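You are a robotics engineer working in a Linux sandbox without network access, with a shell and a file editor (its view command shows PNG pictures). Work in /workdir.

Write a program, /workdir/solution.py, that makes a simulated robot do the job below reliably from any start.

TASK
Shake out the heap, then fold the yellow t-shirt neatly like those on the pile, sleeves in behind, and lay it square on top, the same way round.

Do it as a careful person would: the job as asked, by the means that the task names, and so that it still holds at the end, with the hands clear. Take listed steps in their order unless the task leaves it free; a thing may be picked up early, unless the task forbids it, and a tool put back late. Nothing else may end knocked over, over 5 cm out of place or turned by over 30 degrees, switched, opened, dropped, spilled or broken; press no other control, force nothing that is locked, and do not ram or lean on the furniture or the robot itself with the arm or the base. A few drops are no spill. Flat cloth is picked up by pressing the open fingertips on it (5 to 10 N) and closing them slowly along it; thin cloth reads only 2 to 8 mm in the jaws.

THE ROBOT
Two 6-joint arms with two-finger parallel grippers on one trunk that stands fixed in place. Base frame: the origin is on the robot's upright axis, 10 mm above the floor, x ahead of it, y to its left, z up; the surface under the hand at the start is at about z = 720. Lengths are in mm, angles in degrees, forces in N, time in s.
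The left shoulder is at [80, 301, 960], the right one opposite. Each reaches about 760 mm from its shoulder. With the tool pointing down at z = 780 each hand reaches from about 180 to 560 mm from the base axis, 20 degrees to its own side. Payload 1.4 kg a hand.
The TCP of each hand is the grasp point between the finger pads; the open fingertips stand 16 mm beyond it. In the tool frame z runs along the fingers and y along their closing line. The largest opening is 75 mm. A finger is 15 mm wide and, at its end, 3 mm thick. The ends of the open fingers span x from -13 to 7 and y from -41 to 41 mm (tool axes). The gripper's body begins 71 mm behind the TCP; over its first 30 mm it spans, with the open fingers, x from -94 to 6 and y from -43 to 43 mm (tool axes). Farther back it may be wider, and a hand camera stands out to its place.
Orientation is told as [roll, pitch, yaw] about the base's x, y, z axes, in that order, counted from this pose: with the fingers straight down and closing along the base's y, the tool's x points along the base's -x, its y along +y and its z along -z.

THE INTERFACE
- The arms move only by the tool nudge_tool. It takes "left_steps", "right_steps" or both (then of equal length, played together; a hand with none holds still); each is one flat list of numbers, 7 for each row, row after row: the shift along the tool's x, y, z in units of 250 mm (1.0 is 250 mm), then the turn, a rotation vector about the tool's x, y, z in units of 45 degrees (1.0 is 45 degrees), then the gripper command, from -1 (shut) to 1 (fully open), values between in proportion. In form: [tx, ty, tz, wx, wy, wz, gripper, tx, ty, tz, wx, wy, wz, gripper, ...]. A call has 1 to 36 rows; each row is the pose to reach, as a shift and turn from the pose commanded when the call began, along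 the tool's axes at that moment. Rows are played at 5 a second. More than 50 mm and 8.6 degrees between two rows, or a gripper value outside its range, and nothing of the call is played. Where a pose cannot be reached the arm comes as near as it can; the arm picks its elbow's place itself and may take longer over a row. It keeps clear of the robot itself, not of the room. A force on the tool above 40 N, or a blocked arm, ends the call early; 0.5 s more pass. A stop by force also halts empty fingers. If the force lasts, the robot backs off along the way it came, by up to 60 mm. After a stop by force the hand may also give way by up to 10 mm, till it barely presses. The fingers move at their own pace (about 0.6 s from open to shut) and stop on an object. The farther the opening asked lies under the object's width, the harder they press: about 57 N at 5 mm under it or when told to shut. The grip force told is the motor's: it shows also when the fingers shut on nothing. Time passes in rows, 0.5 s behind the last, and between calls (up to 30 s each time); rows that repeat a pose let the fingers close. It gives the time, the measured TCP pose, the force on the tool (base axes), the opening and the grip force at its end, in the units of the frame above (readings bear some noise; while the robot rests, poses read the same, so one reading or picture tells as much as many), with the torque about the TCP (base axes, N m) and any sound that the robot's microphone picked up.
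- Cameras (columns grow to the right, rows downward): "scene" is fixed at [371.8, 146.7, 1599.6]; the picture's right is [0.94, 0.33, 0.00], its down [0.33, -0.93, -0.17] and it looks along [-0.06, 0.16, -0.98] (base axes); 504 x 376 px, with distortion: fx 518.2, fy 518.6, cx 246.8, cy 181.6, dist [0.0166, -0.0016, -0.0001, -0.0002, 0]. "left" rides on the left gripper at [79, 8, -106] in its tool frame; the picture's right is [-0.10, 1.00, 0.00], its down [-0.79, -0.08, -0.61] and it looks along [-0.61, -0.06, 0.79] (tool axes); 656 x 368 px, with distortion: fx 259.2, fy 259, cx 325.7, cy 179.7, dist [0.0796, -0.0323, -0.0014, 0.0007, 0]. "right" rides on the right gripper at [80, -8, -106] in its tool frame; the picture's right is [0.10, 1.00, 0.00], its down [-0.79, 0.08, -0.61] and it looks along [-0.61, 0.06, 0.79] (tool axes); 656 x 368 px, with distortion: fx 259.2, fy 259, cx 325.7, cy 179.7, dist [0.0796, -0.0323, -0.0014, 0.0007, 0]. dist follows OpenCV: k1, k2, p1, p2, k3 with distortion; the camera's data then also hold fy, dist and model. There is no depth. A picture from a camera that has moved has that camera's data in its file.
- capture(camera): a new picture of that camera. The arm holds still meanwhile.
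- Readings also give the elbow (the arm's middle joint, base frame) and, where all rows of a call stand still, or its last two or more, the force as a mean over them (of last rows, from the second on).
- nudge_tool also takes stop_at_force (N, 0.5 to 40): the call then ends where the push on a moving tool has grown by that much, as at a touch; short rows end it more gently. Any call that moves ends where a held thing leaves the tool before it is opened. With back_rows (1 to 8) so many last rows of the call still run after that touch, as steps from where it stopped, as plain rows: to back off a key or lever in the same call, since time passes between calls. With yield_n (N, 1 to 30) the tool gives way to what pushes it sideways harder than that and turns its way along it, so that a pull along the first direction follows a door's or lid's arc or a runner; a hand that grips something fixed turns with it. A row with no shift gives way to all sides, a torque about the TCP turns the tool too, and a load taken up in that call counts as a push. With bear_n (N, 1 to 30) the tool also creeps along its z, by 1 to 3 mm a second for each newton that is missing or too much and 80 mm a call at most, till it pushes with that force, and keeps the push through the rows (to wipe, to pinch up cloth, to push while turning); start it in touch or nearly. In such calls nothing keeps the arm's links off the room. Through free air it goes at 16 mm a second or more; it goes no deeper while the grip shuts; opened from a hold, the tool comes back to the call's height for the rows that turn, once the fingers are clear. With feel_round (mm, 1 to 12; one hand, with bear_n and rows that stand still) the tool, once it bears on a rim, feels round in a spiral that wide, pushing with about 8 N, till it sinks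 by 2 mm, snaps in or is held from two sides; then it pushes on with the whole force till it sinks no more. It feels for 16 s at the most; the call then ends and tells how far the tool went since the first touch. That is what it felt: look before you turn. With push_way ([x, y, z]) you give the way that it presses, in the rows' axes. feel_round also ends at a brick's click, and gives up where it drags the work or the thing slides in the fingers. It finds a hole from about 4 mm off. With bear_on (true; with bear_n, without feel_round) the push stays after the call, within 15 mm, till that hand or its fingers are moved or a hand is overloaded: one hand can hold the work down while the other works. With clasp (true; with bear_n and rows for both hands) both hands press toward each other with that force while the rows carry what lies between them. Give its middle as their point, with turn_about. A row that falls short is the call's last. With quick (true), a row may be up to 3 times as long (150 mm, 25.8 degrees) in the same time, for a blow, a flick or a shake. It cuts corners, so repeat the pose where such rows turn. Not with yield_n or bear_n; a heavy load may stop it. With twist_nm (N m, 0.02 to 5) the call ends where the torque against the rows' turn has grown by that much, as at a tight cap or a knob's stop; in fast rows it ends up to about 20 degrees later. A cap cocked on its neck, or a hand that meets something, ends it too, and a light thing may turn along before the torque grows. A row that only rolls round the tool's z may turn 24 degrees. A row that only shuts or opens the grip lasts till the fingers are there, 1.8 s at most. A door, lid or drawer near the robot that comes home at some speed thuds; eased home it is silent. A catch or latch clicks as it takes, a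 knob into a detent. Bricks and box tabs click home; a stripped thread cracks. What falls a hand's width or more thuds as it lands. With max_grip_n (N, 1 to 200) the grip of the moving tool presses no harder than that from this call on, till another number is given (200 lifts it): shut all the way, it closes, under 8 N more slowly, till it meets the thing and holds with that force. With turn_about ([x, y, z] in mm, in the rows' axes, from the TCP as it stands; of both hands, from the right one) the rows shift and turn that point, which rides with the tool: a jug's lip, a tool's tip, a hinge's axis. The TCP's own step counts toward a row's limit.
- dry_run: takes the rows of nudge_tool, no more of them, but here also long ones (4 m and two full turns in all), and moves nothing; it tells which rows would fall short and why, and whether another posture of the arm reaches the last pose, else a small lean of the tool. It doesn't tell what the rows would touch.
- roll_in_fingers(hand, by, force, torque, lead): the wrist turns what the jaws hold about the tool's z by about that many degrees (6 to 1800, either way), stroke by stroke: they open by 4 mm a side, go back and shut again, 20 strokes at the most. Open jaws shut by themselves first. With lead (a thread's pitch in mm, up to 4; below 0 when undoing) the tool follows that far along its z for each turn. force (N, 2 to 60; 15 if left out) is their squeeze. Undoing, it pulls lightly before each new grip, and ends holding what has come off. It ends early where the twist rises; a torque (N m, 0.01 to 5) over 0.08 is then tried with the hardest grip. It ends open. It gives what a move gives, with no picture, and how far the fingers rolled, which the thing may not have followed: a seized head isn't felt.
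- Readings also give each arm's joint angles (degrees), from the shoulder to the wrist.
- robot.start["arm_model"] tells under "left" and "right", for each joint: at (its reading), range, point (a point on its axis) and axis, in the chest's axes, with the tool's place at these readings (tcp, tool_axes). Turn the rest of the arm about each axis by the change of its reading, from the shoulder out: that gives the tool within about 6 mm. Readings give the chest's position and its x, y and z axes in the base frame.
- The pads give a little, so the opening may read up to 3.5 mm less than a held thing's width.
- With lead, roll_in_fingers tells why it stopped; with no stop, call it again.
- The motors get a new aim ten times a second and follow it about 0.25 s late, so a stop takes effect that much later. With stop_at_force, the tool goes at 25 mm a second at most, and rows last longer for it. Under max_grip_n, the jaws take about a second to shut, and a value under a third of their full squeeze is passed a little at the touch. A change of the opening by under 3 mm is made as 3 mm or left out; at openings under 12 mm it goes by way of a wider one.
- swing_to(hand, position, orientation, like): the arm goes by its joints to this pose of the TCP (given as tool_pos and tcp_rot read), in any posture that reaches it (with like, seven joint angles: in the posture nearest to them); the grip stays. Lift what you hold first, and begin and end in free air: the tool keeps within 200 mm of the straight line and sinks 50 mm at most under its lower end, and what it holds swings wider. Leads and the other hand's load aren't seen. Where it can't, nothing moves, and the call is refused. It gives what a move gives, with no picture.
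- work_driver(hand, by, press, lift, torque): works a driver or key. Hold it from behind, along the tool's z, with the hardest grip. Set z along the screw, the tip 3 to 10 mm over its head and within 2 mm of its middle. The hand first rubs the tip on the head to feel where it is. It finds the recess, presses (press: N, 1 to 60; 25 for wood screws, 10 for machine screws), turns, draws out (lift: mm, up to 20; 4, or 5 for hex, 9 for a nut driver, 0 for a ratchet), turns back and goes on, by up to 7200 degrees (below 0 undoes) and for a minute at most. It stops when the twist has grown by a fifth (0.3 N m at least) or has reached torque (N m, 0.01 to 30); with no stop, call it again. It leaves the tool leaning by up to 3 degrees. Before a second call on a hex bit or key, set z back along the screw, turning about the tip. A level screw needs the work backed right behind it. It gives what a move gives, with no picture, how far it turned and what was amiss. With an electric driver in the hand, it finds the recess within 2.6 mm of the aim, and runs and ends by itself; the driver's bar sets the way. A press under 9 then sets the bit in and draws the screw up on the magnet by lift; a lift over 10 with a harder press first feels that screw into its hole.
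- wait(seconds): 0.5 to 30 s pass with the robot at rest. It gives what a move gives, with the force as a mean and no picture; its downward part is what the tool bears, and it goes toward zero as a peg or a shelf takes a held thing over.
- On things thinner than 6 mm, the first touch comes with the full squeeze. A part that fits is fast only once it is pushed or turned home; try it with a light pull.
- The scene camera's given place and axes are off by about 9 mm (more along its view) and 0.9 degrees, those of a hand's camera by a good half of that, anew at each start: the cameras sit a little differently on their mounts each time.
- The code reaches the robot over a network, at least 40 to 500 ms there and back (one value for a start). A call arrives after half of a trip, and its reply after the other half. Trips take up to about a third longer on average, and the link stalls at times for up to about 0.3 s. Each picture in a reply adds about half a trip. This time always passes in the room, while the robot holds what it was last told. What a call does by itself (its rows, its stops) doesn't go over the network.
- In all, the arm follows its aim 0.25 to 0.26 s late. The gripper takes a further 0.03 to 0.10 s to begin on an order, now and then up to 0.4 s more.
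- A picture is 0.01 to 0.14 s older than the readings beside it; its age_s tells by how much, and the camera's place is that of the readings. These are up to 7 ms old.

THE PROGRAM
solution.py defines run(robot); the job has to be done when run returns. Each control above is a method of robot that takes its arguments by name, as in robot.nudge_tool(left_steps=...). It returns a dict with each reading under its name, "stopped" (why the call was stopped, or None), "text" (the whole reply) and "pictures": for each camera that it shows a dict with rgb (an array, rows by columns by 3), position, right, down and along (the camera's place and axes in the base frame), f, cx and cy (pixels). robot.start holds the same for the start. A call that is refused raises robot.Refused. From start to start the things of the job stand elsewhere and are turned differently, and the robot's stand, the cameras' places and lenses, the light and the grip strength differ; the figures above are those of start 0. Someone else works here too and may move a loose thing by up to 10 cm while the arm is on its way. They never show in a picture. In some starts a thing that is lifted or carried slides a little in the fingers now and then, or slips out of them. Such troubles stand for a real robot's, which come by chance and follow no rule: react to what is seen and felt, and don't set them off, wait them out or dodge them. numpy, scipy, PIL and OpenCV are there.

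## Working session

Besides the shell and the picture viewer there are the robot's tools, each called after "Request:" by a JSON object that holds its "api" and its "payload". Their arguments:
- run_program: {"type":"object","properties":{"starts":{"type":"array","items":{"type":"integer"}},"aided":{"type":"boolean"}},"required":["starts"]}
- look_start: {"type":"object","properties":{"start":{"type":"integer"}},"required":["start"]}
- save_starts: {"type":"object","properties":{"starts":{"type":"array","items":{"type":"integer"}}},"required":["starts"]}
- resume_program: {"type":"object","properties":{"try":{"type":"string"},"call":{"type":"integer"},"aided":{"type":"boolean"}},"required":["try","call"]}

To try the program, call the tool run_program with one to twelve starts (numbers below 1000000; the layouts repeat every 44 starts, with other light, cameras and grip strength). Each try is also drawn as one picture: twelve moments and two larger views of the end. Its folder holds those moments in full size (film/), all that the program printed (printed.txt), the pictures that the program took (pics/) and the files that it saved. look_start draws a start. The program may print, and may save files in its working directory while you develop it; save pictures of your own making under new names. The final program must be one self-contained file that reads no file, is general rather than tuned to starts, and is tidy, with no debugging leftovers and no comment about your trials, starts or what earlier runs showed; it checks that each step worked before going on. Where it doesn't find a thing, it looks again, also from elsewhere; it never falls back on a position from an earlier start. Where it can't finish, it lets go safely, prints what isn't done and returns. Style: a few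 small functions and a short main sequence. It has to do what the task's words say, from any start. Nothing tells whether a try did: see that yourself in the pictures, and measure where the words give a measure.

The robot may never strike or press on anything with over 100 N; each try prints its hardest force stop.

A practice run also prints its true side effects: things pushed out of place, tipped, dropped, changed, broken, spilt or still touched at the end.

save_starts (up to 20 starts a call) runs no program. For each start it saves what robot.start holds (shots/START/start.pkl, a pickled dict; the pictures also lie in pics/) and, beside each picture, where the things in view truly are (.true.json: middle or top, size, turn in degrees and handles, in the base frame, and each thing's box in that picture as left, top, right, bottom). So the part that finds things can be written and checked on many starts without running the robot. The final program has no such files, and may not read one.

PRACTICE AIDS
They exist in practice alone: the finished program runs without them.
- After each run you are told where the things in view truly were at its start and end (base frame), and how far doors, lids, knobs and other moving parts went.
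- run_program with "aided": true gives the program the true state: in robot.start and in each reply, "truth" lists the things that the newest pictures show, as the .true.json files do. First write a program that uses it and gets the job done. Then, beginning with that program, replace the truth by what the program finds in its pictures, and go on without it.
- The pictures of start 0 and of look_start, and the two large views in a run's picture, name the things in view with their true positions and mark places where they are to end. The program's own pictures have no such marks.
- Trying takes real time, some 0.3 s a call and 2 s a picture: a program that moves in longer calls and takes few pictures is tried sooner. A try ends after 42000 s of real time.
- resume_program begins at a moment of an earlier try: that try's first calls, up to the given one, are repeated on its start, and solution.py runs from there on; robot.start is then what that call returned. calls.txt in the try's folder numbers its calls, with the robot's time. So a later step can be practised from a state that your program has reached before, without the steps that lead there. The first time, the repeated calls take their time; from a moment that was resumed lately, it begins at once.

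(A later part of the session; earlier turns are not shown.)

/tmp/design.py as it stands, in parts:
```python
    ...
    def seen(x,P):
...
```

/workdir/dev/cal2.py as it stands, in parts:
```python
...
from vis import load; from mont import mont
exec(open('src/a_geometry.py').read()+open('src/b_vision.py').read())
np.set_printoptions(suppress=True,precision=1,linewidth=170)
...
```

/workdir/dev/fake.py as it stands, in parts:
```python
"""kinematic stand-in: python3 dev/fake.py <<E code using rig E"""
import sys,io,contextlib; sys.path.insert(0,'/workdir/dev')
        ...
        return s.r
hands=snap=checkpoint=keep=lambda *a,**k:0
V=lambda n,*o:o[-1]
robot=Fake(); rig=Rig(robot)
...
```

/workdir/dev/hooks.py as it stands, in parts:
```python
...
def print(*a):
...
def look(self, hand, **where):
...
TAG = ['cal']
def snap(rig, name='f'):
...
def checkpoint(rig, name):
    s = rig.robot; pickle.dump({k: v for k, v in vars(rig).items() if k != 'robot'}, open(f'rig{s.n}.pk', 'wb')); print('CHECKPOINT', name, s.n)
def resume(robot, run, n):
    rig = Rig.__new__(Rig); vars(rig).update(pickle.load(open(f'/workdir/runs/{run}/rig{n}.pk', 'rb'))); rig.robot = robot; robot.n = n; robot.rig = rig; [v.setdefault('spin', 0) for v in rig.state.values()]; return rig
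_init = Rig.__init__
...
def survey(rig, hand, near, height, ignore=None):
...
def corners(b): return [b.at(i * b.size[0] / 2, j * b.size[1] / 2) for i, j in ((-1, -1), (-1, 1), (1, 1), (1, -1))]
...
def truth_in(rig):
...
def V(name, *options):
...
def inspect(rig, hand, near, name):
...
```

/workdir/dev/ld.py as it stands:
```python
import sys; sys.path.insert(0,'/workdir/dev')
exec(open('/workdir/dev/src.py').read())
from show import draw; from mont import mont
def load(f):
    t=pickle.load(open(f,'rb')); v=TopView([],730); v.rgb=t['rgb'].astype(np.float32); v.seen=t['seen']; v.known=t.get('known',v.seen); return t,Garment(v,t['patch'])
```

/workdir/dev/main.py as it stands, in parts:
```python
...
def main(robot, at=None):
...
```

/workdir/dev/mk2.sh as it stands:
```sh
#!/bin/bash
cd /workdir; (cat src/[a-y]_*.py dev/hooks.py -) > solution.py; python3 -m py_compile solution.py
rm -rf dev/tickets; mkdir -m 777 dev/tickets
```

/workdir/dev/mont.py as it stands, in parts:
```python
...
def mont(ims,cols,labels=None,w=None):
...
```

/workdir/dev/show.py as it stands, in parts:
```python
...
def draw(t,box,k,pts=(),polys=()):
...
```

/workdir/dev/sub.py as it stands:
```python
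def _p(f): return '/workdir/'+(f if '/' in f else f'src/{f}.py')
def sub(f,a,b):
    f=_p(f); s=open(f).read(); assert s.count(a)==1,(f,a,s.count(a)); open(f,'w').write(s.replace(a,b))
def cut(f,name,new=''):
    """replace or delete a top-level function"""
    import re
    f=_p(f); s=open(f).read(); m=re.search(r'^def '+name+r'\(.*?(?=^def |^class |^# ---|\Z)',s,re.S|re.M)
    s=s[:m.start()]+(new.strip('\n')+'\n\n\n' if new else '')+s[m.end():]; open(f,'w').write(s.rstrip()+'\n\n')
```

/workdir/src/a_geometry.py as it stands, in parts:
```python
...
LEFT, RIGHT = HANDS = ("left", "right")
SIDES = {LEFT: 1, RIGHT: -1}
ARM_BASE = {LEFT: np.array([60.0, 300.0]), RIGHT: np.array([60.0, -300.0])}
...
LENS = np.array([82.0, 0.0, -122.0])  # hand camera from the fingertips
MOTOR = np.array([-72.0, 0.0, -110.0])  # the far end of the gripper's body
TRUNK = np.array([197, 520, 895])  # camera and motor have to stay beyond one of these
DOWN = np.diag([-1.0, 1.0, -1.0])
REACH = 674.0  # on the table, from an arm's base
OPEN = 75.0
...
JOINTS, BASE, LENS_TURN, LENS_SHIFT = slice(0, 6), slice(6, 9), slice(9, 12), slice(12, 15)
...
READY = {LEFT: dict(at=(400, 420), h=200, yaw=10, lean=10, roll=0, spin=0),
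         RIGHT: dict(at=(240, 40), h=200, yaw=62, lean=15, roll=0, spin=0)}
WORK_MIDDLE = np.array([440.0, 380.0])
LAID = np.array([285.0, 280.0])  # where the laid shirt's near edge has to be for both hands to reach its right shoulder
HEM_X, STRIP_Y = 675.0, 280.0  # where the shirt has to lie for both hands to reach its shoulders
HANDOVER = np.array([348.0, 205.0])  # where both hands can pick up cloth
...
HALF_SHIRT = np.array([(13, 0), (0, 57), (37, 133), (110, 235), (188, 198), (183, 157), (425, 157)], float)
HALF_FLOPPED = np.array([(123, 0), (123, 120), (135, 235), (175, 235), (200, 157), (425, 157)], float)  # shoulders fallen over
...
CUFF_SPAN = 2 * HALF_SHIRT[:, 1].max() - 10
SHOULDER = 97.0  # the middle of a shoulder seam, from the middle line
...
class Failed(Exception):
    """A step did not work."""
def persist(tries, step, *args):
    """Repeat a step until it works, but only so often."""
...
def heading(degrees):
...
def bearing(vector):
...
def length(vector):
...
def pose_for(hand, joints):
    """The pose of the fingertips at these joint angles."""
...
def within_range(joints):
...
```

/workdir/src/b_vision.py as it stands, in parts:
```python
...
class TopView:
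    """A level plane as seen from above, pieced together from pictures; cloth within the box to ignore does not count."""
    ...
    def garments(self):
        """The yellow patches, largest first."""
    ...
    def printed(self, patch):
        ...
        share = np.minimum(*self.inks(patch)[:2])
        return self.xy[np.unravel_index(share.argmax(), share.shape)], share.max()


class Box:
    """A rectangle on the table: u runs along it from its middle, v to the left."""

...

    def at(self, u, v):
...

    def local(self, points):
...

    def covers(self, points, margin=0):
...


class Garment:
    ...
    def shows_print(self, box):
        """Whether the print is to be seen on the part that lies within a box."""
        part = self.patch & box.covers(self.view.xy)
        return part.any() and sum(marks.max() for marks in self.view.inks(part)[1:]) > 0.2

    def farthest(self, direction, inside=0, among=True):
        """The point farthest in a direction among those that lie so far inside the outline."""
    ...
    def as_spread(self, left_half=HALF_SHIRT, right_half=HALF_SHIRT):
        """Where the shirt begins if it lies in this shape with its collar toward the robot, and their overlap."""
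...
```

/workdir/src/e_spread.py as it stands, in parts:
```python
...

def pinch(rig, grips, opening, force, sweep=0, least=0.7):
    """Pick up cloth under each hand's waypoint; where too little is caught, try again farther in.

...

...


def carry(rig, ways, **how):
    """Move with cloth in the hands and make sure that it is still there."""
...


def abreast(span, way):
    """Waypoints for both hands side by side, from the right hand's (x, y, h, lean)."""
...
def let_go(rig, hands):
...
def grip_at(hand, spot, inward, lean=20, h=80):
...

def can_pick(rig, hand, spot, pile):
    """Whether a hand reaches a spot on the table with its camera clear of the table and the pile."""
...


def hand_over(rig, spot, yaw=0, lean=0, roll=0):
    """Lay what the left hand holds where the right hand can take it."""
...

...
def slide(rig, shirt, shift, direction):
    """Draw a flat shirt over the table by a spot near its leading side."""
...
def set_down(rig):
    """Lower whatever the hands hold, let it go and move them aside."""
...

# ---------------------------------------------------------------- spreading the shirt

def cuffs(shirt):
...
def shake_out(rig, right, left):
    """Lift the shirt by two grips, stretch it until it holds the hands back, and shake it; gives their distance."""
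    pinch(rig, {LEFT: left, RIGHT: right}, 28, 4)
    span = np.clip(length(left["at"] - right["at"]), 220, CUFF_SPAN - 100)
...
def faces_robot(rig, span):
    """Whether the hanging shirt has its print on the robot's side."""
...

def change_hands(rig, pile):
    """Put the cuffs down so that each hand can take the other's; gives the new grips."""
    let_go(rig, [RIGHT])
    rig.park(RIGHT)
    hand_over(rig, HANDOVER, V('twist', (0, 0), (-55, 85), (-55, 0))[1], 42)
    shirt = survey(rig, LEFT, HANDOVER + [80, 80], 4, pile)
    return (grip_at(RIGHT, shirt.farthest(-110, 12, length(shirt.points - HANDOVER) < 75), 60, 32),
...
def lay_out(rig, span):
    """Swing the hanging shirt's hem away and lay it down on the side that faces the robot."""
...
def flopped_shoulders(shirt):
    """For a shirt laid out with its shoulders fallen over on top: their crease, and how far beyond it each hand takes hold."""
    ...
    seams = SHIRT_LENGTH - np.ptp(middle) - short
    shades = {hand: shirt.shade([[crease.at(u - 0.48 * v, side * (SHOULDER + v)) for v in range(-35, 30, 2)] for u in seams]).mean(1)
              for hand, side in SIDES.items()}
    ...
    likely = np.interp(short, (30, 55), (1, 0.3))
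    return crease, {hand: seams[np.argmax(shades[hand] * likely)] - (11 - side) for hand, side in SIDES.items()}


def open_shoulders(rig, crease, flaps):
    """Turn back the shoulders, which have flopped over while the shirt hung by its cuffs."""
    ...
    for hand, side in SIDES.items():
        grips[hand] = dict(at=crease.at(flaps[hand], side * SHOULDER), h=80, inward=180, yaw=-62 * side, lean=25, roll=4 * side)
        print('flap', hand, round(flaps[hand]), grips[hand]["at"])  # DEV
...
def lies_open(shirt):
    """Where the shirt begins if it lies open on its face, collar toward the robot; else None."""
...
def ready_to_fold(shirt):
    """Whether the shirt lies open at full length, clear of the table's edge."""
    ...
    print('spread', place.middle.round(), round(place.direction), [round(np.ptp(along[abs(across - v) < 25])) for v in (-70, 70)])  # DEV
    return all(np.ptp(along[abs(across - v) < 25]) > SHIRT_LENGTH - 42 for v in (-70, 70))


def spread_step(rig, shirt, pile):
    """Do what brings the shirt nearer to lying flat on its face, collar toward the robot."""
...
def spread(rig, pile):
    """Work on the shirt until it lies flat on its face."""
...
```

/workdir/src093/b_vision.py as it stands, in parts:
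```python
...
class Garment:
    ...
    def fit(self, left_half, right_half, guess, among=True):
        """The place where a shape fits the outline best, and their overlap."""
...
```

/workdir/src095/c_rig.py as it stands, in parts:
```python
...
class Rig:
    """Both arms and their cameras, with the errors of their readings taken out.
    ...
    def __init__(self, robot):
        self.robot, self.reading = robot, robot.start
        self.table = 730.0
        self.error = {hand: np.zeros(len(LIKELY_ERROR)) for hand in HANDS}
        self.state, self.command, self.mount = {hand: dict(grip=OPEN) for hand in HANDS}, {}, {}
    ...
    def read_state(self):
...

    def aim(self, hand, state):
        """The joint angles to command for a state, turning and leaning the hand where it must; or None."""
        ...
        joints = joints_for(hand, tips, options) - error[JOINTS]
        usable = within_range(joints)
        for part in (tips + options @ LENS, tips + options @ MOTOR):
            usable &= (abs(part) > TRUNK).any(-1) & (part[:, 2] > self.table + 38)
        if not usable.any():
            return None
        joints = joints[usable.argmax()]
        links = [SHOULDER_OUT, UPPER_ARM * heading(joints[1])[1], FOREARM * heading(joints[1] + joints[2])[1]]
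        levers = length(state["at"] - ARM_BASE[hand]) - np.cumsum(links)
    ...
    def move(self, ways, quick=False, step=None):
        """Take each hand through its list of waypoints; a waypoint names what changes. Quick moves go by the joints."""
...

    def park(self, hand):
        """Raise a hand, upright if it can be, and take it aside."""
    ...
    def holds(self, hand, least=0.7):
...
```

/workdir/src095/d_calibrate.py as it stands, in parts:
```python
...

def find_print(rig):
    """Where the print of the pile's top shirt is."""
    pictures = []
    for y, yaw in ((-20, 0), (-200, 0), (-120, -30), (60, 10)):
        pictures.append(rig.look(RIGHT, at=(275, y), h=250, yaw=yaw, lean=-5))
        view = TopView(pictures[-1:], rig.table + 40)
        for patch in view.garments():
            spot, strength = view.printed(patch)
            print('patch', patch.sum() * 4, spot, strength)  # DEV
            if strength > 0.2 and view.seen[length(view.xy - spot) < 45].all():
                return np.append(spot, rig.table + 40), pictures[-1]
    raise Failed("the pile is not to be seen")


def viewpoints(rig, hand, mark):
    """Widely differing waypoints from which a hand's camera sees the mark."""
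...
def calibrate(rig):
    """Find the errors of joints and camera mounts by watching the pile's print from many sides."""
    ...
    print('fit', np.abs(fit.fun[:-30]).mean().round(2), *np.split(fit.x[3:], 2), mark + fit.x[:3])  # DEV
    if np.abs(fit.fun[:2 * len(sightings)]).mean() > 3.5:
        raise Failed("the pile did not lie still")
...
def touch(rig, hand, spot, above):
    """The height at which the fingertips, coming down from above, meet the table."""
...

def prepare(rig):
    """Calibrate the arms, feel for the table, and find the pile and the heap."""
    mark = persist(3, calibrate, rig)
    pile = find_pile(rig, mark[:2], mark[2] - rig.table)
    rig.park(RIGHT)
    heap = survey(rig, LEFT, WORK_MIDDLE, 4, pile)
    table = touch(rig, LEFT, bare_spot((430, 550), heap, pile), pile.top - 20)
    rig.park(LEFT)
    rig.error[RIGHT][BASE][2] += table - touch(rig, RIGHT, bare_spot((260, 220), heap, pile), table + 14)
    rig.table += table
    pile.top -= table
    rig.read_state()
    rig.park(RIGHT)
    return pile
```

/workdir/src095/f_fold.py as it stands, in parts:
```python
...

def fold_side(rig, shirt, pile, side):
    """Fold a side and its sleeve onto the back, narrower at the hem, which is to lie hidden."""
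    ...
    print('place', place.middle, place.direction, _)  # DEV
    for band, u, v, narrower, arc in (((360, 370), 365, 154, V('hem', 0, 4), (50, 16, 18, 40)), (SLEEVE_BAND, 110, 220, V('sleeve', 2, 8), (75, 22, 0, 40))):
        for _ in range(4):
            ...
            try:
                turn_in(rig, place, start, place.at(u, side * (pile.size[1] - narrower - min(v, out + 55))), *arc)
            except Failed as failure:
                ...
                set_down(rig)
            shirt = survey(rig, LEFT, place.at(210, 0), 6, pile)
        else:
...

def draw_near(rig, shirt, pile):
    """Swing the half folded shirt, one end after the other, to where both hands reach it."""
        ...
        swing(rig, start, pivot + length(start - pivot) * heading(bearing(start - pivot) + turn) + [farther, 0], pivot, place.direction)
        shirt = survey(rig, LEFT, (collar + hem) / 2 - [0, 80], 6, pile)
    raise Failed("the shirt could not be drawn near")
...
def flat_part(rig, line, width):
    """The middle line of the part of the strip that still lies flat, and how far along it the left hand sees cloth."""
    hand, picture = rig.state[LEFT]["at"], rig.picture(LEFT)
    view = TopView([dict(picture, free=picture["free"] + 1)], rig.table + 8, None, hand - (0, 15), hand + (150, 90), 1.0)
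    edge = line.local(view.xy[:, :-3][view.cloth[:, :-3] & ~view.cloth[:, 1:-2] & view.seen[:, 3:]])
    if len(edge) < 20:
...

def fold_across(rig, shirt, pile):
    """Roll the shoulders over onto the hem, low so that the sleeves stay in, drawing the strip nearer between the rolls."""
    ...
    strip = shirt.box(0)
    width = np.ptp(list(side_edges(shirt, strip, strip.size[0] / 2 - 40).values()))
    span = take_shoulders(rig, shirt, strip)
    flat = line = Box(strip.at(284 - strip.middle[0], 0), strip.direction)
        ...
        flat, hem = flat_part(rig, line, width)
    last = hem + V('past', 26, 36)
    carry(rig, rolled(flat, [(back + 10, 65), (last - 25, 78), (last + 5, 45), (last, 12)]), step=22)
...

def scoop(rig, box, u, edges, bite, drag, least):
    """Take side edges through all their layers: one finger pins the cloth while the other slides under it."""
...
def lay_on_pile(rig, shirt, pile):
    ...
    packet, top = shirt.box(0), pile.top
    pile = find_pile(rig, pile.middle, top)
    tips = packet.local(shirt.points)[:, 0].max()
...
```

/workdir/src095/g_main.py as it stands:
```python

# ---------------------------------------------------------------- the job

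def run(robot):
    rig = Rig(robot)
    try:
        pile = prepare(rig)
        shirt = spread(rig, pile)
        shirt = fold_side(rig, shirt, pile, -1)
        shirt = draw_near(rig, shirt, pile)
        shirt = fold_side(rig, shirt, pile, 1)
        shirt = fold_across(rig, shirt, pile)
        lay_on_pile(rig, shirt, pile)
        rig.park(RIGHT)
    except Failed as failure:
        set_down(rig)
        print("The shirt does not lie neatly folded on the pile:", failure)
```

View /workdir/view/a.png

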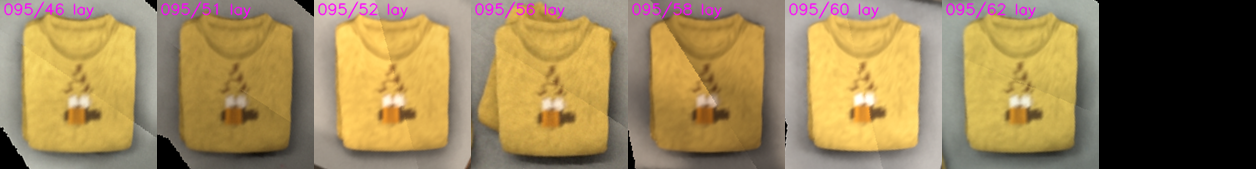

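```bash
cd /workdir && python3 - <<'E'
exec(open('dev/ld.py').read())
import glob,re
fs=sorted(glob.glob('runs/095_start56/*.top')); last=None; ims=[];lab=[]
for f in fs:
    t=pickle.load(open(f,'rb')); p=t['pile']; c=(p['centre'],p['yaw'])
    if c!=last: print(f[-16:],c); last=c
    if 'across' in f or 'lay' in f or f==fs[0] or 'sides' in f: ims.append(draw(t,[180,600,-120,420],2.2)); lab.append(f[-14:])
cv2.imwrite('view/a.png',mont(ims[:5],5,lab[:5]))
last=None
for f in sorted(glob.glob('runs/095_start56/*.pkl')):
    p=pickle.load(open(f,'rb'))['pile']; c=p and (p['centre'],p['yaw'])
    if c!=last: print(f[-22:],c); last=c
E
sed -n '/CHECKPOINT across/,/^hang/p' runs/095_start56/log.txt | cut -c1-135 | grep -v own | head -30
```

```text
rt56/061_cal.top ([362.0, 49.0, 759.0], -116.0)
6/261_across.top ([349.0, 37.0, 759.0], -98.0)
rt56/293_lay.top ([349.0, 36.0, 759.0], -98.0)
rt56/005_cal_right.pkl ([362.0, 49.0, 759.0], -116.0)
56/245_across_left.pkl ([362.0, 48.0, 759.0], -116.0)
56/248_across_left.pkl ([350.0, 39.0, 759.0], -96.0)
56/259_across_left.pkl ([349.0, 37.0, 759.0], -98.0)
rt56/291_lay_right.pkl ([349.0, 36.0, 759.0], -98.0)
CHECKPOINT across 239
[240 t=362 w=1312] L [302 363  51] l-0 e[ 1  1 -1] g60.0 R [296 220  52] l1 e[ 2 -2 -1] g60.4 
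[241 t=367 w=1344] L [299 354  11] l0 e[-2  2 -1] g3.2 R [295 229   8] l1 e[ 2 -3 -4] g4.0 
[242 t=375 w=1419] L [333 360  48] l-20 e[-1  2  1] g2.8 R [336 226  48] l1 e[-1  2  4] g3.6 
[243 t=377 w=1438] L [425 360  27] l-26 e[-3  0  2] g2.8 R [430 228  29] l1 e[0 3 7] g3.6 
flat 264 7 -1
[246 t=382 w=1493] L [289 357  33] l-15 e[0 0 1] g2.8 R [292 224  28] l0 e[ 1  1 -2] g3.6 
flat 110 18 6
[249 t=385 w=1521] L [421 382  27] l-27 e[-4  1  1] g2.8 R [434 249  26] l0 e[-3  2  4] g3.6 
flat 222 16 -1
[252 t=390 w=1569] L [320 357  32] l-19 e[ 1 -1 -1] g2.8 R [322 223  25] l-0 e[ 1 -1 -5] g3.6 
flat 121 -1 2
VAR past 26
[255 t=393 w=1604] L [427 362  19] l-27 e[-2  2  3] g2.8 R [434 227  16] l1 e[0 1 4] g3.6 
[256 t=398 w=1634] L [425 416  89] l-22 e[-2 -2 -2] g19.6 R [435 167  83] l-1 e[-1 -1 -7] g19.6 
[257 t=400 w=1635] R [ 293 -481  241] l10 e[ 3 -1 -1] g74.8 
[258 t=403 w=1637] L [468 311 344] l-18 e[-1  3 -2] g74.8 
[260 t=405 w=1638] L [450 182 346] l-18 e[-1  1 -1] g74.8 
[261] survey across area 40064 print 0.308 ([[419, 309], [410, 251], [371, 313], [314, 308], [452, 280]], 0.28, 36)
BOX across [344. 287.] 1 [209. 190.] (0.28, 36)
[262 t=406 w=1639] L [488 275 330] l-18 e[-1  6  1] g74.8 
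[264 t=408 w=1641] L [436 286 330] l-18 e[-2  3  2] g74.8 
[266 t=409 w=1642] L [381 265 329] l-18 e[2 1 0] g74.8 
[268 t=410 w=1643] L [449 340 328] l-18 e[1 2 0] g74.8 
[270 t=412 w=1644] L [446 221 330] l-17 e[-1  0  1] g74.8 
CHECKPOINT lay 271
[272 t=415 w=1646] L [227 643 223] l10 e[-3  3  1] g74.8 
[273 t=417 w=1647] R [332   4 347] l-17 e[-3  2  0] g74.8 
[275 t=418 w=1648] R [225  74 346] l-18 e[-3  1 -1] g74.8 
[276] survey lay area 42780 print 0.334 ([[419, 309], [410, 251], [371, 313], [314, 308], [452, 280]], 0.28, 36)
```

View /workdir/view/a.png

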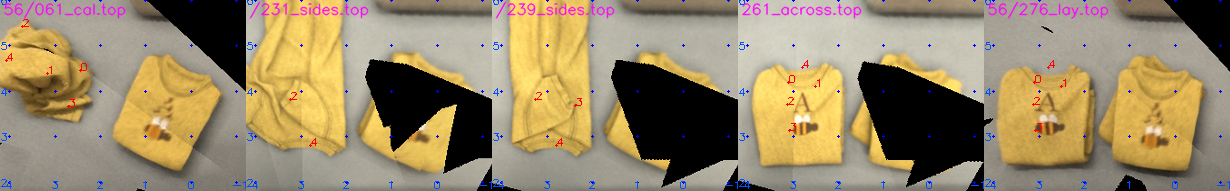

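```bash
cd /workdir
python3 - <<'E'
exec(open('dev/sub.py').read())
import re
# geometry
sub('a_geometry','''TRUNK = np.array([197, 520, 895])  # camera and motor have to stay beyond one of these
''','''PALM = np.array(list(product((-90, 10), (-45, 45), [-87])))  # the corners of the gripper's body
TRUNK = np.array([197, 520, 895])  # camera and motor have to stay beyond one of these
COLUMN = 112.0  # and so far from the arm's upright axis
''')
cut('a_geometry','persist')
# vision: shade belongs to the view
s=open('src/b_vision.py').read()
m=re.search(r'    def shade\(self.*?order=1\)\n\n',s,re.S); s=s.replace(m[0],'')
s=s.replace('''share.max()


class Box''','''share.max()

'''+m[0].replace('self.view.','self.')+'''
class Box''')
open('src/b_vision.py','w').write(s)
# rig
sub('c_rig','''        self.table = 730.0
''','''        self.table, self.pile = 730.0, None
''')
sub('c_rig','''        usable = within_range(joints)
        for part in (tips + options @ LENS, tips + options @ MOTOR):
            usable &= (abs(part) > TRUNK).any(-1) & (part[:, 2] > self.table + 38)
        if not usable.any():
            return None
        joints = joints[usable.argmax()]
''','''        usable = within_range(joints)
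        for part in (tips + options @ LENS, tips + options @ MOTOR):
            usable &= (abs(part) > TRUNK).any(-1) & (part[:, 2] > self.table + 38) & (length(part[:, :2] - ARM_BASE[hand]) > COLUMN)
        if not usable.any():
            return None
        joints = joints[np.argmax(usable * (1 + self.clears_pile(tips + error[BASE], options)))]
''')
sub('c_rig','''    def aim(self, hand, state):''','''    def clears_pile(self, tip, axes):
        """Whether camera and body of a gripper stay off the pile in these poses."""
        parts = np.array([tip + axes @ LENS - [0, 0, 16], *[tip + axes @ corner for corner in PALM]])
        return not self.pile or ~(self.pile.covers(parts[..., :2], 30) & (parts[..., 2] < self.table + self.pile.top + 10)).any(0)

    def aim(self, hand, state):''')
sub('c_rig','''    def park(self, hand):''','''    def close_view(self, hand, height, low, high, cell=2.0):
        """What a hand sees from where it is, between two corners."""
        picture = self.picture(hand)
        return TopView([dict(picture, free=picture["free"] + 1)], self.table + height, None, low, high, cell)

    def park(self, hand):''')
sub('c_rig','least=0.7','least=0.3')
# calibrate
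cut('d_calibrate','find_print','''def find_print(rig):
    """Where the print of the pile's top shirt is, and a picture that shows all of it."""
    stations = [-80, -220, 50]
    for _ in range(6):
        picture = rig.look(RIGHT, at=(275, stations[0]), h=250, yaw=0, lean=-5)
        stations.append(stations.pop(0))
        view = TopView([picture], rig.table + 40)
        for spot, strength in map(view.printed, view.garments()):
            print('patch', spot, strength)  # DEV
            if strength > 0.2 and view.seen[length(view.xy - spot) < 45].all():
                return np.append(spot, rig.table + 40), picture
            if strength > 0.2:
                stations.insert(0, spot[1])
    raise Failed("the pile is not to be seen")
''')
sub('d_calibrate','''    if np.abs(fit.fun[:2 * len(sightings)]).mean() > 3.5:''','''    pixels, errors = np.split(abs(fit.fun), [2 * len(sightings)])
    if pixels.mean() > 3.5 or errors.max() > 4:''')
cut('d_calibrate','find_pile','''def find_shirt(rig, near, height=4):
    return survey(rig, LEFT, near, height, rig.pile)


def find_pile(rig, near, top, ignore=None):
    """Note the top shirt of the pile as a box that points toward its collar."""
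    shirt = survey(rig, RIGHT, near, top - 8, ignore)
    rig.pile = shirt.box(bearing(shirt.points.mean(0) - shirt.mark))
    rig.pile.top = top
    pile = rig.pile; print('pile', pile.middle, round(pile.direction), pile.size, round(top), pile.local(shirt.mark)); rig.pb = (pile.middle, pile.direction, pile.size); rig.ph = top  # DEV
''')
cut('d_calibrate','prepare','''def prepare(rig):
    """Calibrate the arms, find the pile and feel for the table."""
    mark = calibrate(rig)
    find_pile(rig, mark[:2], mark[2] - rig.table)
    rig.park(RIGHT)
    heap = find_shirt(rig, WORK_MIDDLE)
    table = touch(rig, LEFT, bare_spot((430, 550), heap, rig.pile), rig.pile.top - 20)
    rig.park(LEFT)
    rig.error[RIGHT][BASE][2] += table - touch(rig, RIGHT, bare_spot((260, 220), heap, rig.pile), table + 14)
    rig.table += table
    rig.pile.top -= table
    rig.read_state()
''')
s=open('src/e_spread.py').read()
a=s.index('def pinch('); b=s.index('def carry(')
s=s[:a]+'''def pinch(rig, grips, opening, force, sweep=0, least=0.9, steer=None, floor=0):
    """Pick up cloth under each hand's waypoint; where too little is caught, try again farther in.

    With sweep, the hand starts so far outward and comes in as it closes, to take an edge through all its layers.
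    steer corrects a waypoint once the hand is over it.
    """
    def inward(grip, by):
        return grip["at"] + by * heading(grip["inward"])

    rig.move({hand: [READY[hand], {**grip, "at": inward(grip, -sweep), "grip": opening}, dict(h=floor + 45), {}]
              for hand, grip in grips.items()}, quick=True)
    if steer:
        grips = {hand: dict(grip, at=steer(rig, hand, grip)) for hand, grip in grips.items()}
    for farther in (0, 6, 16):
        rig.move({hand: [dict(at=inward(grip, farther - sweep), h=floor + 30, grip=opening, rows=3), dict(h=floor + 12),
                         dict(h=floor + 1, rows=2), dict(press=force, rows=3),
                         dict(at=inward(grip, farther), grip=0, press=1.3 * force, rows=max(5, opening // 7)),
                         dict(press=force, rows=2), dict(h=floor + 12, press=0)] for hand, grip in grips.items()})
        grips = {hand: grip for hand, grip in grips.items() if not rig.holds(hand, least)}
        if not grips:
            return
        opening, force = opening + 3, force + 0.7
    raise Failed("the cloth was not caught")


'''+s[b:]
open('src/e_spread.py','w').write(s)
cut('e_spread','can_pick','''def can_pick(rig, hand, spot):
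    """Whether a hand reaches a spot on the table and stays clear of the pile."""
    joints = rig.aim(hand, dict(grip_at(hand, spot, 0), h=0, roll=0, spin=0, grip=0, press=0))
    return joints is not None and spot[0] > 225 and length(spot - ARM_BASE[hand]) < REACH - 5 and rig.clears_pile(*pose_for(hand, joints))
''')
cut('e_spread','hand_over','''def hand_over(rig, spot, lean):
    """Lay what the left hand holds where the right hand can take it."""
    start = rig.state[LEFT]["at"]
    high = np.clip(length(start - spot) / 3, 20, 130)
    carry(rig, {LEFT: [dict(at=(start + spot) / 2, h=high, lean=lean), dict(at=spot, h=14, yaw=0)]})
    let_go(rig, [LEFT])
''')
sub('e_spread','''# ---------------------------------------------------------------- spreading the shirt
''','''def persist(rig, tries, step):
    """Repeat a step, with empty hands, until it works; but only so often."""
    for _ in range(tries - 1):
        try:
            return step(rig)
        except Failed as failure:
            print("trying again:", failure)
            set_down(rig)
    return step(rig)


# ---------------------------------------------------------------- spreading the shirt
''')
cut('e_spread','cuffs','''def far_ends(shirt):
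    """Grips for two ends of the shirt, the right hand's first, and whether they are likely to be its cuffs.

    The cuffs are the side ends of an open shirt and stand out from a heap. Else a corner lies farthest away.
    """
    heaped = length(np.ptp(shirt.points, axis=0)) < 380
    x, y = shirt.points.T
    usable = (x > 215) & (heaped | (x < 440) | (y > 250))
    hull = np.array([shirt.farthest(direction, 0, usable) for direction in range(0, 360, 5)])
    apart = length(hull[:, None] - hull)
    first = apart.max(1).argmax() if shirt.area < 55000 else 0
    ends, cuffs = hull[[first, apart[first].argmax()]], heaped
    for half in (HALF_SHIRT, HALF_FLOPPED):
        place, overlap = shirt.as_spread(half, half)
        if overlap > 0.8:
            ends, cuffs = [shirt.farthest(place.direction + turn, 0, usable) for turn in (-105, 105)], True
    near, far = sorted(ends, key=lambda end: length(end - ARM_BASE[RIGHT]))
    return *[grip_at(hand, shirt.farthest(bearing(end - other), 12, length(shirt.points - end) < 80), bearing(other - end), h=150)
             for hand, end, other in ((RIGHT, near, far), (LEFT, far, near))], cuffs
''')
sub('e_spread','pinch(rig, {LEFT: left, RIGHT: right}, 28, 4)','pinch(rig, {LEFT: left, RIGHT: right}, 28, 4, least=1.7)')
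cut('e_spread','change_hands','''def change_hands(rig):
    """Put the cuffs down so that each hand can take the other's; gives the new grips."""
    let_go(rig, [RIGHT])
    rig.park(RIGHT)
    hand_over(rig, HANDOVER, 42)
    shirt = find_shirt(rig, HANDOVER + [80, 80])
    return (grip_at(RIGHT, shirt.farthest(-110, 12, length(shirt.points - HANDOVER) < 75), 60, 32),
            dict(grip_at(LEFT, shirt.farthest(-60, 12, shirt.points[:, 0] > HANDOVER[0] + 80), 120), yaw=-105))
''')
cut('e_spread','lay_out','''def lay_out(rig, span, shift):
    """Swing the hanging shirt's hem away and lay it down on the side that faces the robot."""
    way = np.array([(470, 155, 395, 72), (525, 155, 395, 80), (580, 155, 395, 88), (580, 155, 395, 88), (578, 155, 325, 80),
                    (545, 155, 235, 66), (497, 155, 165, 54), (449, 155, 115, 45), (403, 155, 82, 40), (360, 153, 62, 36),
                    (321, 152, 54, 30)]) + [*shift, 0, 0]
    carry(rig, abreast(span, [way[0]] * 6), step=20)
    carry(rig, abreast(span, way[1:]), quick=True, step=140)
    let_go(rig, HANDS)


def shake_and_lay(rig, shirt):
    """Shake the shirt out by two ends and lay it down; first bring one of them within the right hand's reach."""
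    right, left, cuffs = far_ends(shirt)
    print('ends', right["at"], left["at"], cuffs)  # DEV
    if not can_pick(rig, RIGHT, right["at"]):
        spot = next((spot for spot in np.linspace(right["at"], HANDOVER, 20) if cuffs and can_pick(rig, RIGHT, spot)), HANDOVER)
        pinch(rig, {LEFT: grip_at(LEFT, right["at"], right["inward"], 0, 150)}, 28, 4, least=1.7)
        if not cuffs:
            carry(rig, {LEFT: [dict(h=150, lean=42), dict(at=(430, 640), h=430, yaw=20, lean=60)]})
        hand_over(rig, spot + 25 * cuffs * heading(bearing(HANDOVER - right["at"])), 0)
        return
    span = shake_out(rig, right, left)
    cuffs = cuffs and span > CUFF_SPAN - 60
    if cuffs and not faces_robot(rig, span):
        span = shake_out(rig, *change_hands(rig))
    lay_out(rig, span, (0, 0) if cuffs and span > CUFF_SPAN - 60 else (-45, 85))
''')
sub('e_spread','shirt.shade([[crease','shirt.view.shade([[crease')
sub('e_spread','''likely)] - (11 - side) for hand, side in SIDES.items()}
''','''likely)] - 13 for hand in HANDS}


def behind_seam(rig, hand, grip):
    """Where to pinch a shoulder, going by the shadow of its edge as that hand sees it."""
    spot, beyond = Box(grip["at"], grip["inward"] + 180), np.arange(-3, 27)
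    view = rig.close_view(hand, 8, spot.middle - 60, spot.middle + 60)
    shade = view.shade([[spot.at(u, v) for v in range(-30, 31, 2)] for u in beyond]).mean(1)
    edge = beyond[np.argmax(shade * np.interp(beyond, (-3, 6, 18, 27), (0.5, 1, 1, 0.5)))]
    print('seam', hand, edge, round(shade.max(), 2)); glimpse(rig, view, hand, spot.middle, spot.at(edge, 0))  # DEV
    return spot.at(edge - V('inset', 10, 14), 0)
''')
sub('e_spread','h=80, inward=180, yaw=-62 * side, lean=25, roll=4 * side)','h=80, inward=crease.direction - 154 * side,\n                           yaw=-62 * side, lean=25, roll=4 * side)')
sub('e_spread','SHIRT_LENGTH - 42','SHIRT_LENGTH - 25')
cut('e_spread','spread_step','''def spread_step(rig, shirt):
    """Do what brings the shirt nearer to lying flat on its face, collar toward the robot."""
    opened = lies_open(shirt)
    crease, flaps = flopped_shoulders(shirt)
    if opened and opened.middle[0] < 200:
        slide(rig, shirt, np.array([235 - opened.middle[0], 95]), opened.direction)
    elif crease:
        off = LAID - crease.at(0, -SHOULDER)
        print('laid off', off.round(), round(crease.direction), length(crease.at(flaps[RIGHT], -SHOULDER) - ARM_BASE[RIGHT]).round())  # DEV
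        beyond = length(crease.at(flaps[RIGHT], -SHOULDER) - ARM_BASE[RIGHT] - rig.error[RIGHT][BASE][:2]) - REACH
        if off[0] > 20 or beyond > 0:
            slide(rig, shirt, off - [0, max(beyond + off @ heading(62) + 20, 0)], crease.direction)
        else:
            open_shoulders(rig, crease, flaps)
    else:
        shake_and_lay(rig, shirt)
''')
cut('e_spread','spread','''def spread(rig):
    """Work on the shirt until it lies flat on its face."""
    near = WORK_MIDDLE
    for _ in range(30):
        rig.park(RIGHT)
        shirt = find_shirt(rig, near)
        near = shirt.points.mean(0)
        checkpoint(rig, 'spread')  # DEV
        if ready_to_fold(shirt):
            return shirt
        try:
            spread_step(rig, shirt)
        except Failed as failure:
            print("starting afresh:", failure)
            set_down(rig)
    raise Failed("the shirt could not be spread out")
''')
# folding
s=open('src/f_fold.py').read()
s=s.replace('def fold_side(rig, shirt, pile, side)','def fold_side(rig, shirt, side)').replace('def draw_near(rig, shirt, pile)','def draw_near(rig, shirt)').replace('def fold_across(rig, shirt, pile)','def fold_across(rig, shirt)')
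s=s.replace("V('hem', 0, 4)","3").replace("V('sleeve', 2, 8)","2").replace('side * (pile.size[1]','side * (rig.pile.size[1]').replace("V('past', 26, 36)","34")
s=s.replace('survey(rig, LEFT, place.at(210, 0), 6, pile)','find_shirt(rig, place.at(210, 0), 6)').replace('survey(rig, LEFT, (collar + hem) / 2 - [0, 80], 6, pile)','find_shirt(rig, (collar + hem) / 2 - [0, 80], 6)')
s=s.replace('''    rig.park(RIGHT)
    return survey(rig, LEFT, flat.at(last - 60, 0), 18, pile)
''','''    rig.park(RIGHT)
''')
s=s.replace('''    hand, picture = rig.state[LEFT]["at"], rig.picture(LEFT)
    view = TopView([dict(picture, free=picture["free"] + 1)], rig.table + 8, None, hand - (0, 15), hand + (150, 90), 1.0)
''','''    view = rig.close_view(LEFT, 8, rig.state[LEFT]["at"] - (0, 15), rig.state[LEFT]["at"] + (150, 90), 1.0)
''')
s=s.replace("strip.size[0] / 2 - 40).values()))\n","strip.size[0] / 2 - 40).values())) + 14\n")
s=s[:s.index('def scoop(')]+'''def seen_edge(rig, hand, box, u, edge):
    """A side edge as the hand that hovers over it sees it."""
    view = rig.close_view(hand, 14, box.at(u, edge) - 45, box.at(u, edge) + 45, 1.0)
    along, across = box.local(view.xy[~view.cloth]).T
    beyond = SIDES[hand] * (across[abs(along - u) < 4] - edge)
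    beyond = beyond[abs(beyond) < 20]
    print('edge', hand, beyond.min() if len(beyond) else None); glimpse(rig, view, hand, box.at(u, edge), box.at(u, edge + SIDES[hand] * min(beyond, default=0)))  # DEV
    return edge + SIDES[hand] * min(beyond, default=0)


def scoop(rig, box, u, edges):
    """Take side edges through all their layers: one finger pins the cloth while the other slides under it."""
    def stance(edge, grip, **more):
        tilt = np.degrees(np.arcsin(14 / max(grip, 27)))
        return at_side(box, u, edge - np.sign(edge) * (bite + grip * (0.3 - heading(tilt)[0] / 2)), tilt=tilt, grip=grip, **more)

    bite = max((edges[LEFT] - edges[RIGHT]) / 2 - V('span', 60, 66), 30)
    rig.move({hand: [READY[hand], stance(edge, OPEN, h=130), dict(h=55), {}] for hand, edge in edges.items()}, quick=True)
    edges = {hand: seen_edge(rig, hand, box, u, edge) for hand, edge in edges.items()}
    for bite in (bite, bite + 8):
        rig.move({hand: [stance(edge, OPEN, h=40, rows=3), dict(h=12), dict(h=1, rows=2), dict(press=5, rows=3),
                         *[stance(edge, grip, h=1, rows=2) for grip in (55, 38, 25, 14, 0, 0)], dict(h=12, press=0)]
                  for hand, edge in edges.items()})
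        print('scoop', round(bite), *[rig.reading[hand + "_gripper_width"] for hand in edges])  # DEV
        edges = {hand: edge for hand, edge in edges.items() if not rig.holds(hand, 6.0)}
        if not edges:
            return
    raise Failed("not all layers were caught")


def check_neat(shirt, pile, direction):
    """The box of a folded shirt that points roughly in this direction, if it is like those on the pile."""
    box = shirt.box(direction)
    along, across = (box.local(shirt.points) - box.local(shirt.mark)).T
    plain = (shirt.depth > 14) & (np.hypot(along - 10, across) > 58) & (along < 55)
    print('neat', (box.size - pile.size).round(), box.local(shirt.mark).round(), (abs(box.local(shirt.outline)) - box.size / 2).max(0).round(), round(along[abs(across) < 12].max(initial=0)), np.percentile(shirt.view.shade(shirt.points[plain]), 97).round(2))  # DEV
    if (abs(box.size - pile.size - (4, 10)) > (22, 16)).any():
        raise Failed("the folded shirt is not of the pile's size")
    if not box.covers(shirt.outline, np.array([20, 14])).all():
        raise Failed("something sticks out of the folded shirt")
    if not shirt.shows_print(box) or abs(box.local(shirt.mark)[1]) > 20 or along[abs(across) < 12].max() < 90:
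        raise Failed("the collar does not show in the middle")
    if np.percentile(shirt.view.shade(shirt.points[plain]), 97) > 0.15:
        raise Failed("the folded shirt is not smooth")
    return box


def take_packet(rig):
    """Take the folded shirt at both sides, through shoulders and hem; gives its box and its whole length."""
    shirt = find_shirt(rig, np.array([350, STRIP_Y]), 18)
    packet = check_neat(shirt, rig.pile, 0)
    rig.park(LEFT)
    find_pile(rig, rig.pile.middle, rig.pile.top, packet)
    tips = packet.local(shirt.points)[:, 0].max()
    scoop(rig, packet, tips - 92, side_edges(shirt, packet, tips - 92))
    return packet, tips + packet.size[0] / 2


def lay_on_pile(rig, packet, whole):
    """Let the packet hang from the hands, and lay it on the pile from the fold on, drawing it out smooth."""
    def way(box, points):
        return {hand: [at_side(box, u, v + SIDES[hand] * 6, h, 40, lean) for u, h, lean in points] for hand, v in held.items()}

    held = {hand: packet.local(rig.state[hand]["at"])[1] for hand in HANDS}
    u, top, lean = packet.local(rig.state[LEFT]["at"])[0], rig.pile.top, 25
    hang = u + packet.size[0] / 2
    carry(rig, way(packet, [(u, 50, 0), (u - 25, 130, lean), (u - 50, top + hang + 45, lean)]), step=22)
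    goal = Box(rig.pile.at(-whole / 2, -3), rig.pile.direction - 1.5)
    first = max(10, *[205 - goal.at(0, v)[0] for v in held.values()])
    carry(rig, way(goal, [(first, top + hang + 45, lean)]), step=25)
    carry(rig, way(goal, [(first, top + hang + 15, lean)] * 5))
    snap(rig, 'over')  # DEV
    descent = [(max(hang * ahead, first), top + 28 + (hang - 35) * high, lean * high)
               for ahead, high in ((0.1, 1), (0.4, 0.82), (0.68, 0.58), (0.9, 0.28), (1.06, 0))]
    carry(rig, way(goal, descent + [(hang + 2, top + 12, 0)]), step=15)
    draw_away(rig, goal, 40)
    rig.park(LEFT)


def pat(rig):
    """Press the puffs out of the pile's top with the open fingers."""
    pile = rig.pile
    for u, v in product((50, 5, -40, -80), (-40, 40)):
        rig.move({RIGHT: [dict(at=pile.at(u, v), h=pile.top + 65, yaw=pile.direction, lean=0, roll=0, spin=0, grip=OPEN)]}, quick=True)
        rig.move({RIGHT: [dict(h=pile.top + 8, rows=4), dict(press=5, rows=3), dict(h=pile.top + 65, press=0, rows=3)]})


def check_stacked(rig):
    """Make sure that the shirt lies neat and square on the pile; else lift it off again."""
    pile = rig.pile
    shirt = survey(rig, RIGHT, pile.middle, pile.top + 20)
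    b = shirt.box(pile.direction); print('END', pile.local(b.middle), round(b.direction - pile.direction)); rig.robot.shirt and truth_in(rig)  # DEV
    try:
        box = check_neat(shirt, pile, pile.direction)
        if length(box.middle - pile.middle) > 15 or abs(box.direction - pile.direction) > 8:
            raise Failed("the shirt does not lie square on the pile")
    except Failed:
        pinch(rig, {RIGHT: grip_at(RIGHT, pile.at(-10, 0), pile.direction, 0, 150)}, 26, 2, floor=pile.top + 8)
        carry(rig, {RIGHT: [dict(h=430, lean=40)]})
        raise
'''
open('src/f_fold.py','w').write(s)
open('src/g_main.py','w').write('''

# ---------------------------------------------------------------- the job

def fold_and_stack(rig):
    stage(rig, 'spread')  # DEV
    shirt = spread(rig)
    stage(rig, 'right')  # DEV
    shirt = fold_side(rig, shirt, -1)
    shirt = draw_near(rig, shirt)
    stage(rig, 'sides')  # DEV
    shirt = fold_side(rig, shirt, 1)
    stage(rig, 'across'); print('BOX', shirt.box(0).size.round())  # DEV
    fold_across(rig, shirt)
    stage(rig, 'across')  # DEV
    lay_on_pile(rig, *persist(rig, 2, take_packet))
    stage(rig, 'end')  # DEV
    pat(rig)
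    check_stacked(rig)


def run(robot):
    rig = Rig(robot)
    try:
        persist(rig, 3, prepare)
        persist(rig, 6, fold_and_stack)
    except Failed as failure:
        print("The shirt does not lie neatly folded on the pile:", failure)
    set_down(rig)
''')
sub('dev/hooks.py','''def run(robot):
''','''real_run = run
class TimeUp(Exception): pass
LIMIT = [1e9]
def stage(rig, name):
    checkpoint(rig, name); TAG[0] = name
def glimpse(rig, view, hand, *points):
    im = cv2.resize(view.rgb.astype(np.uint8), None, fx=view.cell, fy=view.cell)
    for p, c in zip(points, ((0, 0, 255), (255, 0, 0))): cv2.circle(im, tuple((p - view.low + (view.cell - 1) / 2).round().astype(int)[::-1].tolist()), 1, c, -1)
    cv2.imwrite(f'{rig.robot.n:03d}_{hand[0]}.glimpse.png', im[::-1, ::-1, ::-1])
def run(robot):
''')
sub('dev/hooks.py','''    s = rig.robot; pickle.dump({k: v for k, v in vars(rig).items() if k != 'robot'}, open(f'rig{s.n}.pk', 'wb')); print('CHECKPOINT', name, s.n)''',
'''    s = rig.robot; rig.ph = rig.pile.top; pickle.dump({k: v for k, v in vars(rig).items() if k not in ('robot', 'pile')}, open(f'rig{s.n}.pk', 'wb')); print('CHECKPOINT', name, s.n)
    if name == 'spread' and time.time() - s.t0 > LIMIT[0]: raise TimeUp''')
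sub('dev/hooks.py','''rig.robot = robot; robot.n = n;''','''rig.pile = Box(*rig.pb, rig.ph); rig.robot = robot; robot.n = n;''')
open('dev/main.py','w').write('''def main(robot, limit=2700):
    SEED[0] = str(robot.start['right_tool_pos']); LIMIT[0] = limit
    real_run(robot); rig = robot.rig
    inspect(rig, RIGHT, rig.pile.middle, 'end'); rig.park(RIGHT)
''')
sub('dev/fake.py','hands=snap=checkpoint=keep=','hands=snap=checkpoint=keep=glimpse=stage=')
E
cat dev/src.py; python3 dev/fake.py <<'E'
robot.verbose=0
rig.pile=Box((360,-80),0,(212,179),42)
rig.move(abreast(460,[(420,180,430,60)]))
robot.verbose=1
lay_out(rig,460,(-45,85)); robot.verbose=0;rig.move(abreast(460,[(420,180,430,60)])); robot.verbose=1; lay_out(rig,460,(0,0))
robot.verbose=0
seen_edge=lambda rig,hand,box,u,edge:edge
for m,d in (((300,-215),-28),((300,-215),30),((310,-130),0),((300,-60),-25),((430,50),-25),((430,-215),30),((380,50),28)):
    rig.pile=Box(m,d,(212,179),42); print('PILE',m,d)
    try:
        rig.park(LEFT); rig.park(RIGHT)
        packet=Box((355,285),2,(220,192)); scoop(rig,packet,30,{LEFT:96,RIGHT:-96}); lay_on_pile(rig,packet,232); pat(rig)
        pile=rig.pile
        pinch(rig, {RIGHT: grip_at(RIGHT, pile.at(-10, 0), pile.direction, 0, 150)}, 26, 2, floor=pile.top + 8)
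        carry(rig, {RIGHT: [dict(h=430, lean=40)]}); set_down(rig)
    except Failed as f: print(f)
    for x in (440,380,320,290):
        p=astride(Box((0,285),0),135,[(x,5,45,180)])[RIGHT][0]; j=rig.aim(RIGHT,dict(p,grip=0,press=0)); t,A=pose_for(RIGHT,j); print(round(bearing(A[:2,2])),round(np.degrees(np.arccos(-A[2,2]))),bool(rig.clears_pile(t,A)),end=' | ')
    print()
E
```

```text
import glob,pickle,json,sys
sys.path.insert(0,'/workdir/dev')
from mont import mont
exec(''.join(open(f).read() for f in sorted(glob.glob('/workdir/src/[a-y]_*.py'))))
np.set_printoptions(suppress=True,precision=1,linewidth=200)
def pk(pat): return [pickle.load(open(f,'rb')) for f in sorted(glob.glob('/workdir/runs/'+pat+'.pkl'))]
def truth(s):
    th=[]
    for c in ('scene','left','right'): th+=json.load(open(f'/workdir/shots/{s}/pics/000_{c}.true.json'))['things']
    return max([t for t in th if 'folded' in t['name']],key=lambda t:t['centre'][2]),[t for t in th if t['name']=='yellow t-shirt'][0]
def mounts(s):
    st=pickle.load(open(f'/workdir/shots/{s}/start.pkl','rb')); m={}
    for a in HANDS:
        R=Rotation.from_euler('xyz',st[a+'_tcp_rot'],degrees=True).as_matrix()@DOWN; p=st['pictures'][a]
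        m[a]=R.T@(p['position']-st[a+'_tool_pos'])-TIP,R.T@np.stack([p[k] for k in ('right','down','along')],-1)
    return m
rows 9 gap 235@3 camh 364 camx 999 l [ 410.  694. 1137.] lean 63..72 r [ 416.  227. 1137.] lean 66..72
rows 10 gap 215@9 camh 118 camx 227 l [266. 693. 801.] lean 30..88 r [272. 227. 801.] lean 30..88
rows 5 gap 182@4 camh 124 camx 227 l [266. 693. 861.] lean 30..30 r [272. 227. 861.] lean 30..30
rows 9 gap 265@0 camh 364 camx 999 l [ 455.  609. 1137.] lean 63..72 r [ 459.  143. 1137.] lean 65..72
rows 10 gap 270@9 camh 118 camx 255 l [311. 608. 801.] lean 30..88 r [316. 143. 801.] lean 30..88
rows 5 gap 240@4 camh 124 camx 255 l [311. 608. 861.] lean 30..30 r [316. 143. 861.] lean 30..30
PILE (300, -215) -28
scoop 30 7 7
[ 197. -246.] is out of the right hand's reach
90 47 True | 90 45 True | 90 45 True | 90 45 True | 
PILE (300, -215) 30
scoop 30 7 7
rows 17 gap 110@0 camh 147 camx 92 l [ 286. -136.  798.] lean -9..25 r [ 362. -282.  796.] lean 0..25
rows 12 gap 142@0 camh 149 camx 154 l [256. -86. 879.] lean -9..-0 r [ 388. -333.  880.] lean -0..6
rows 11 gap 153@1 camh 252 camx 183 l [227. 635. 967.] lean -0..10
rows 1 gap 505@0 camh 229 camx 174 r [ 243. -202.  853.] lean 0..0
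rows 10 gap 505@9 camh 170 camx 172 r [ 243. -202.  853.] lean -1..0
rows 1 gap 574@0 camh 229 camx 180 r [ 248. -291.  853.] lean 0..0
rows 10 gap 566@6 camh 170 camx 177 r [ 248. -291.  853.] lean -1..0
rows 1 gap 506@0 camh 244 camx 161 r [ 211. -220.  855.] lean -11..-11
rows 10 gap 506@9 camh 185 camx 161 r [ 211. -220.  855.] lean -11..-11
90 47 True | 90 45 True | 90 45 True | 90 45 True | 
PILE (310, -130) 0
scoop 30 7 7
rows 19 gap 139@0 camh 147 camx 156 l [335. -54. 796.] lean -0..25 r [ 331. -219.  796.] lean -1..16
rows 1 gap 505@0 camh 229 camx 188 r [ 267. -170.  853.] lean -0..-0
rows 10 gap 505@9 camh 169 camx 185 r [ 267. -170.  853.] lean -1..-0
rows 1 gap 431@0 camh 229 camx 188 r [267. -90. 853.] lean -0..-0
rows 10 gap 431@9 camh 167 camx 185 r [267. -90. 853.] lean -1..-0
rows 1 gap 493@0 camh 229 camx 148 r [ 227. -170.  853.] lean -0..-0
rows 10 gap 493@9 camh 169 camx 145 r [ 227. -170.  853.] lean -1..-0
rows 1 gap 418@0 camh 229 camx 148 r [227. -90. 853.] lean -0..-0
rows 10 gap 418@9 camh 168 camx 146 r [227. -90. 853.] lean -1..-0
rows 7 gap 258@2 camh 217 camx 158 r [ 298. -132.  841.] lean -0..15
90 47 True | 90 45 True | 90 45 True | 90 45 True | 
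PILE (300, -60) -25
scoop 30 7 7
rows 17 gap 141@16 camh 147 camx 89 l [355.  -2. 796.] lean -0..25 r [ 284. -151.  798.] lean -8..25
rows 12 gap 142@0 camh 149 camx 154 l [381.  50. 879.] lean -0..-0 r [ 255. -201.  879.] lean -10..-0
rows 1 gap 428@0 camh 229 camx 173 r [244. -78. 853.] lean -0..-0
rows 10 gap 428@9 camh 167 camx 169 r [244. -78. 853.] lean -1..-0
rows 1 gap 402@0 camh 229 camx 136 r [208. -61. 853.] lean -0..-0
rows 10 gap 402@9 camh 167 camx 134 r [208. -61. 853.] lean -0..-0
rows 1 gap 345@0 camh 229 camx 170 r [242.  11. 853.] lean -0..-0
rows 10 gap 345@9 camh 163 camx 167 r [242.  11. 853.] lean -0..-0
rows 8 gap 258@3 camh 217 camx 150 r [289. -58. 841.] lean -0..15
90 47 True | 90 45 True | 90 45 True | 90 45 True | 
PILE (430, 50) -25
scoop 30 7 7
72 33 True | 90 33 True | 90 33 True | 90 33 True | 
PILE (430, -215) 30
scoop 30 7 7
90 47 True | 90 45 True | 90 45 True | 90 45 True | 
PILE (380, 50) 28
scoop 30 7 7
rows 19 gap 141@17 camh 147 camx 174 l [367. 129. 796.] lean -0..25 r [440. -19. 796.] lean -0..25
72 33 True | 90 33 True | 90 33 True | 90 33 True | 
```

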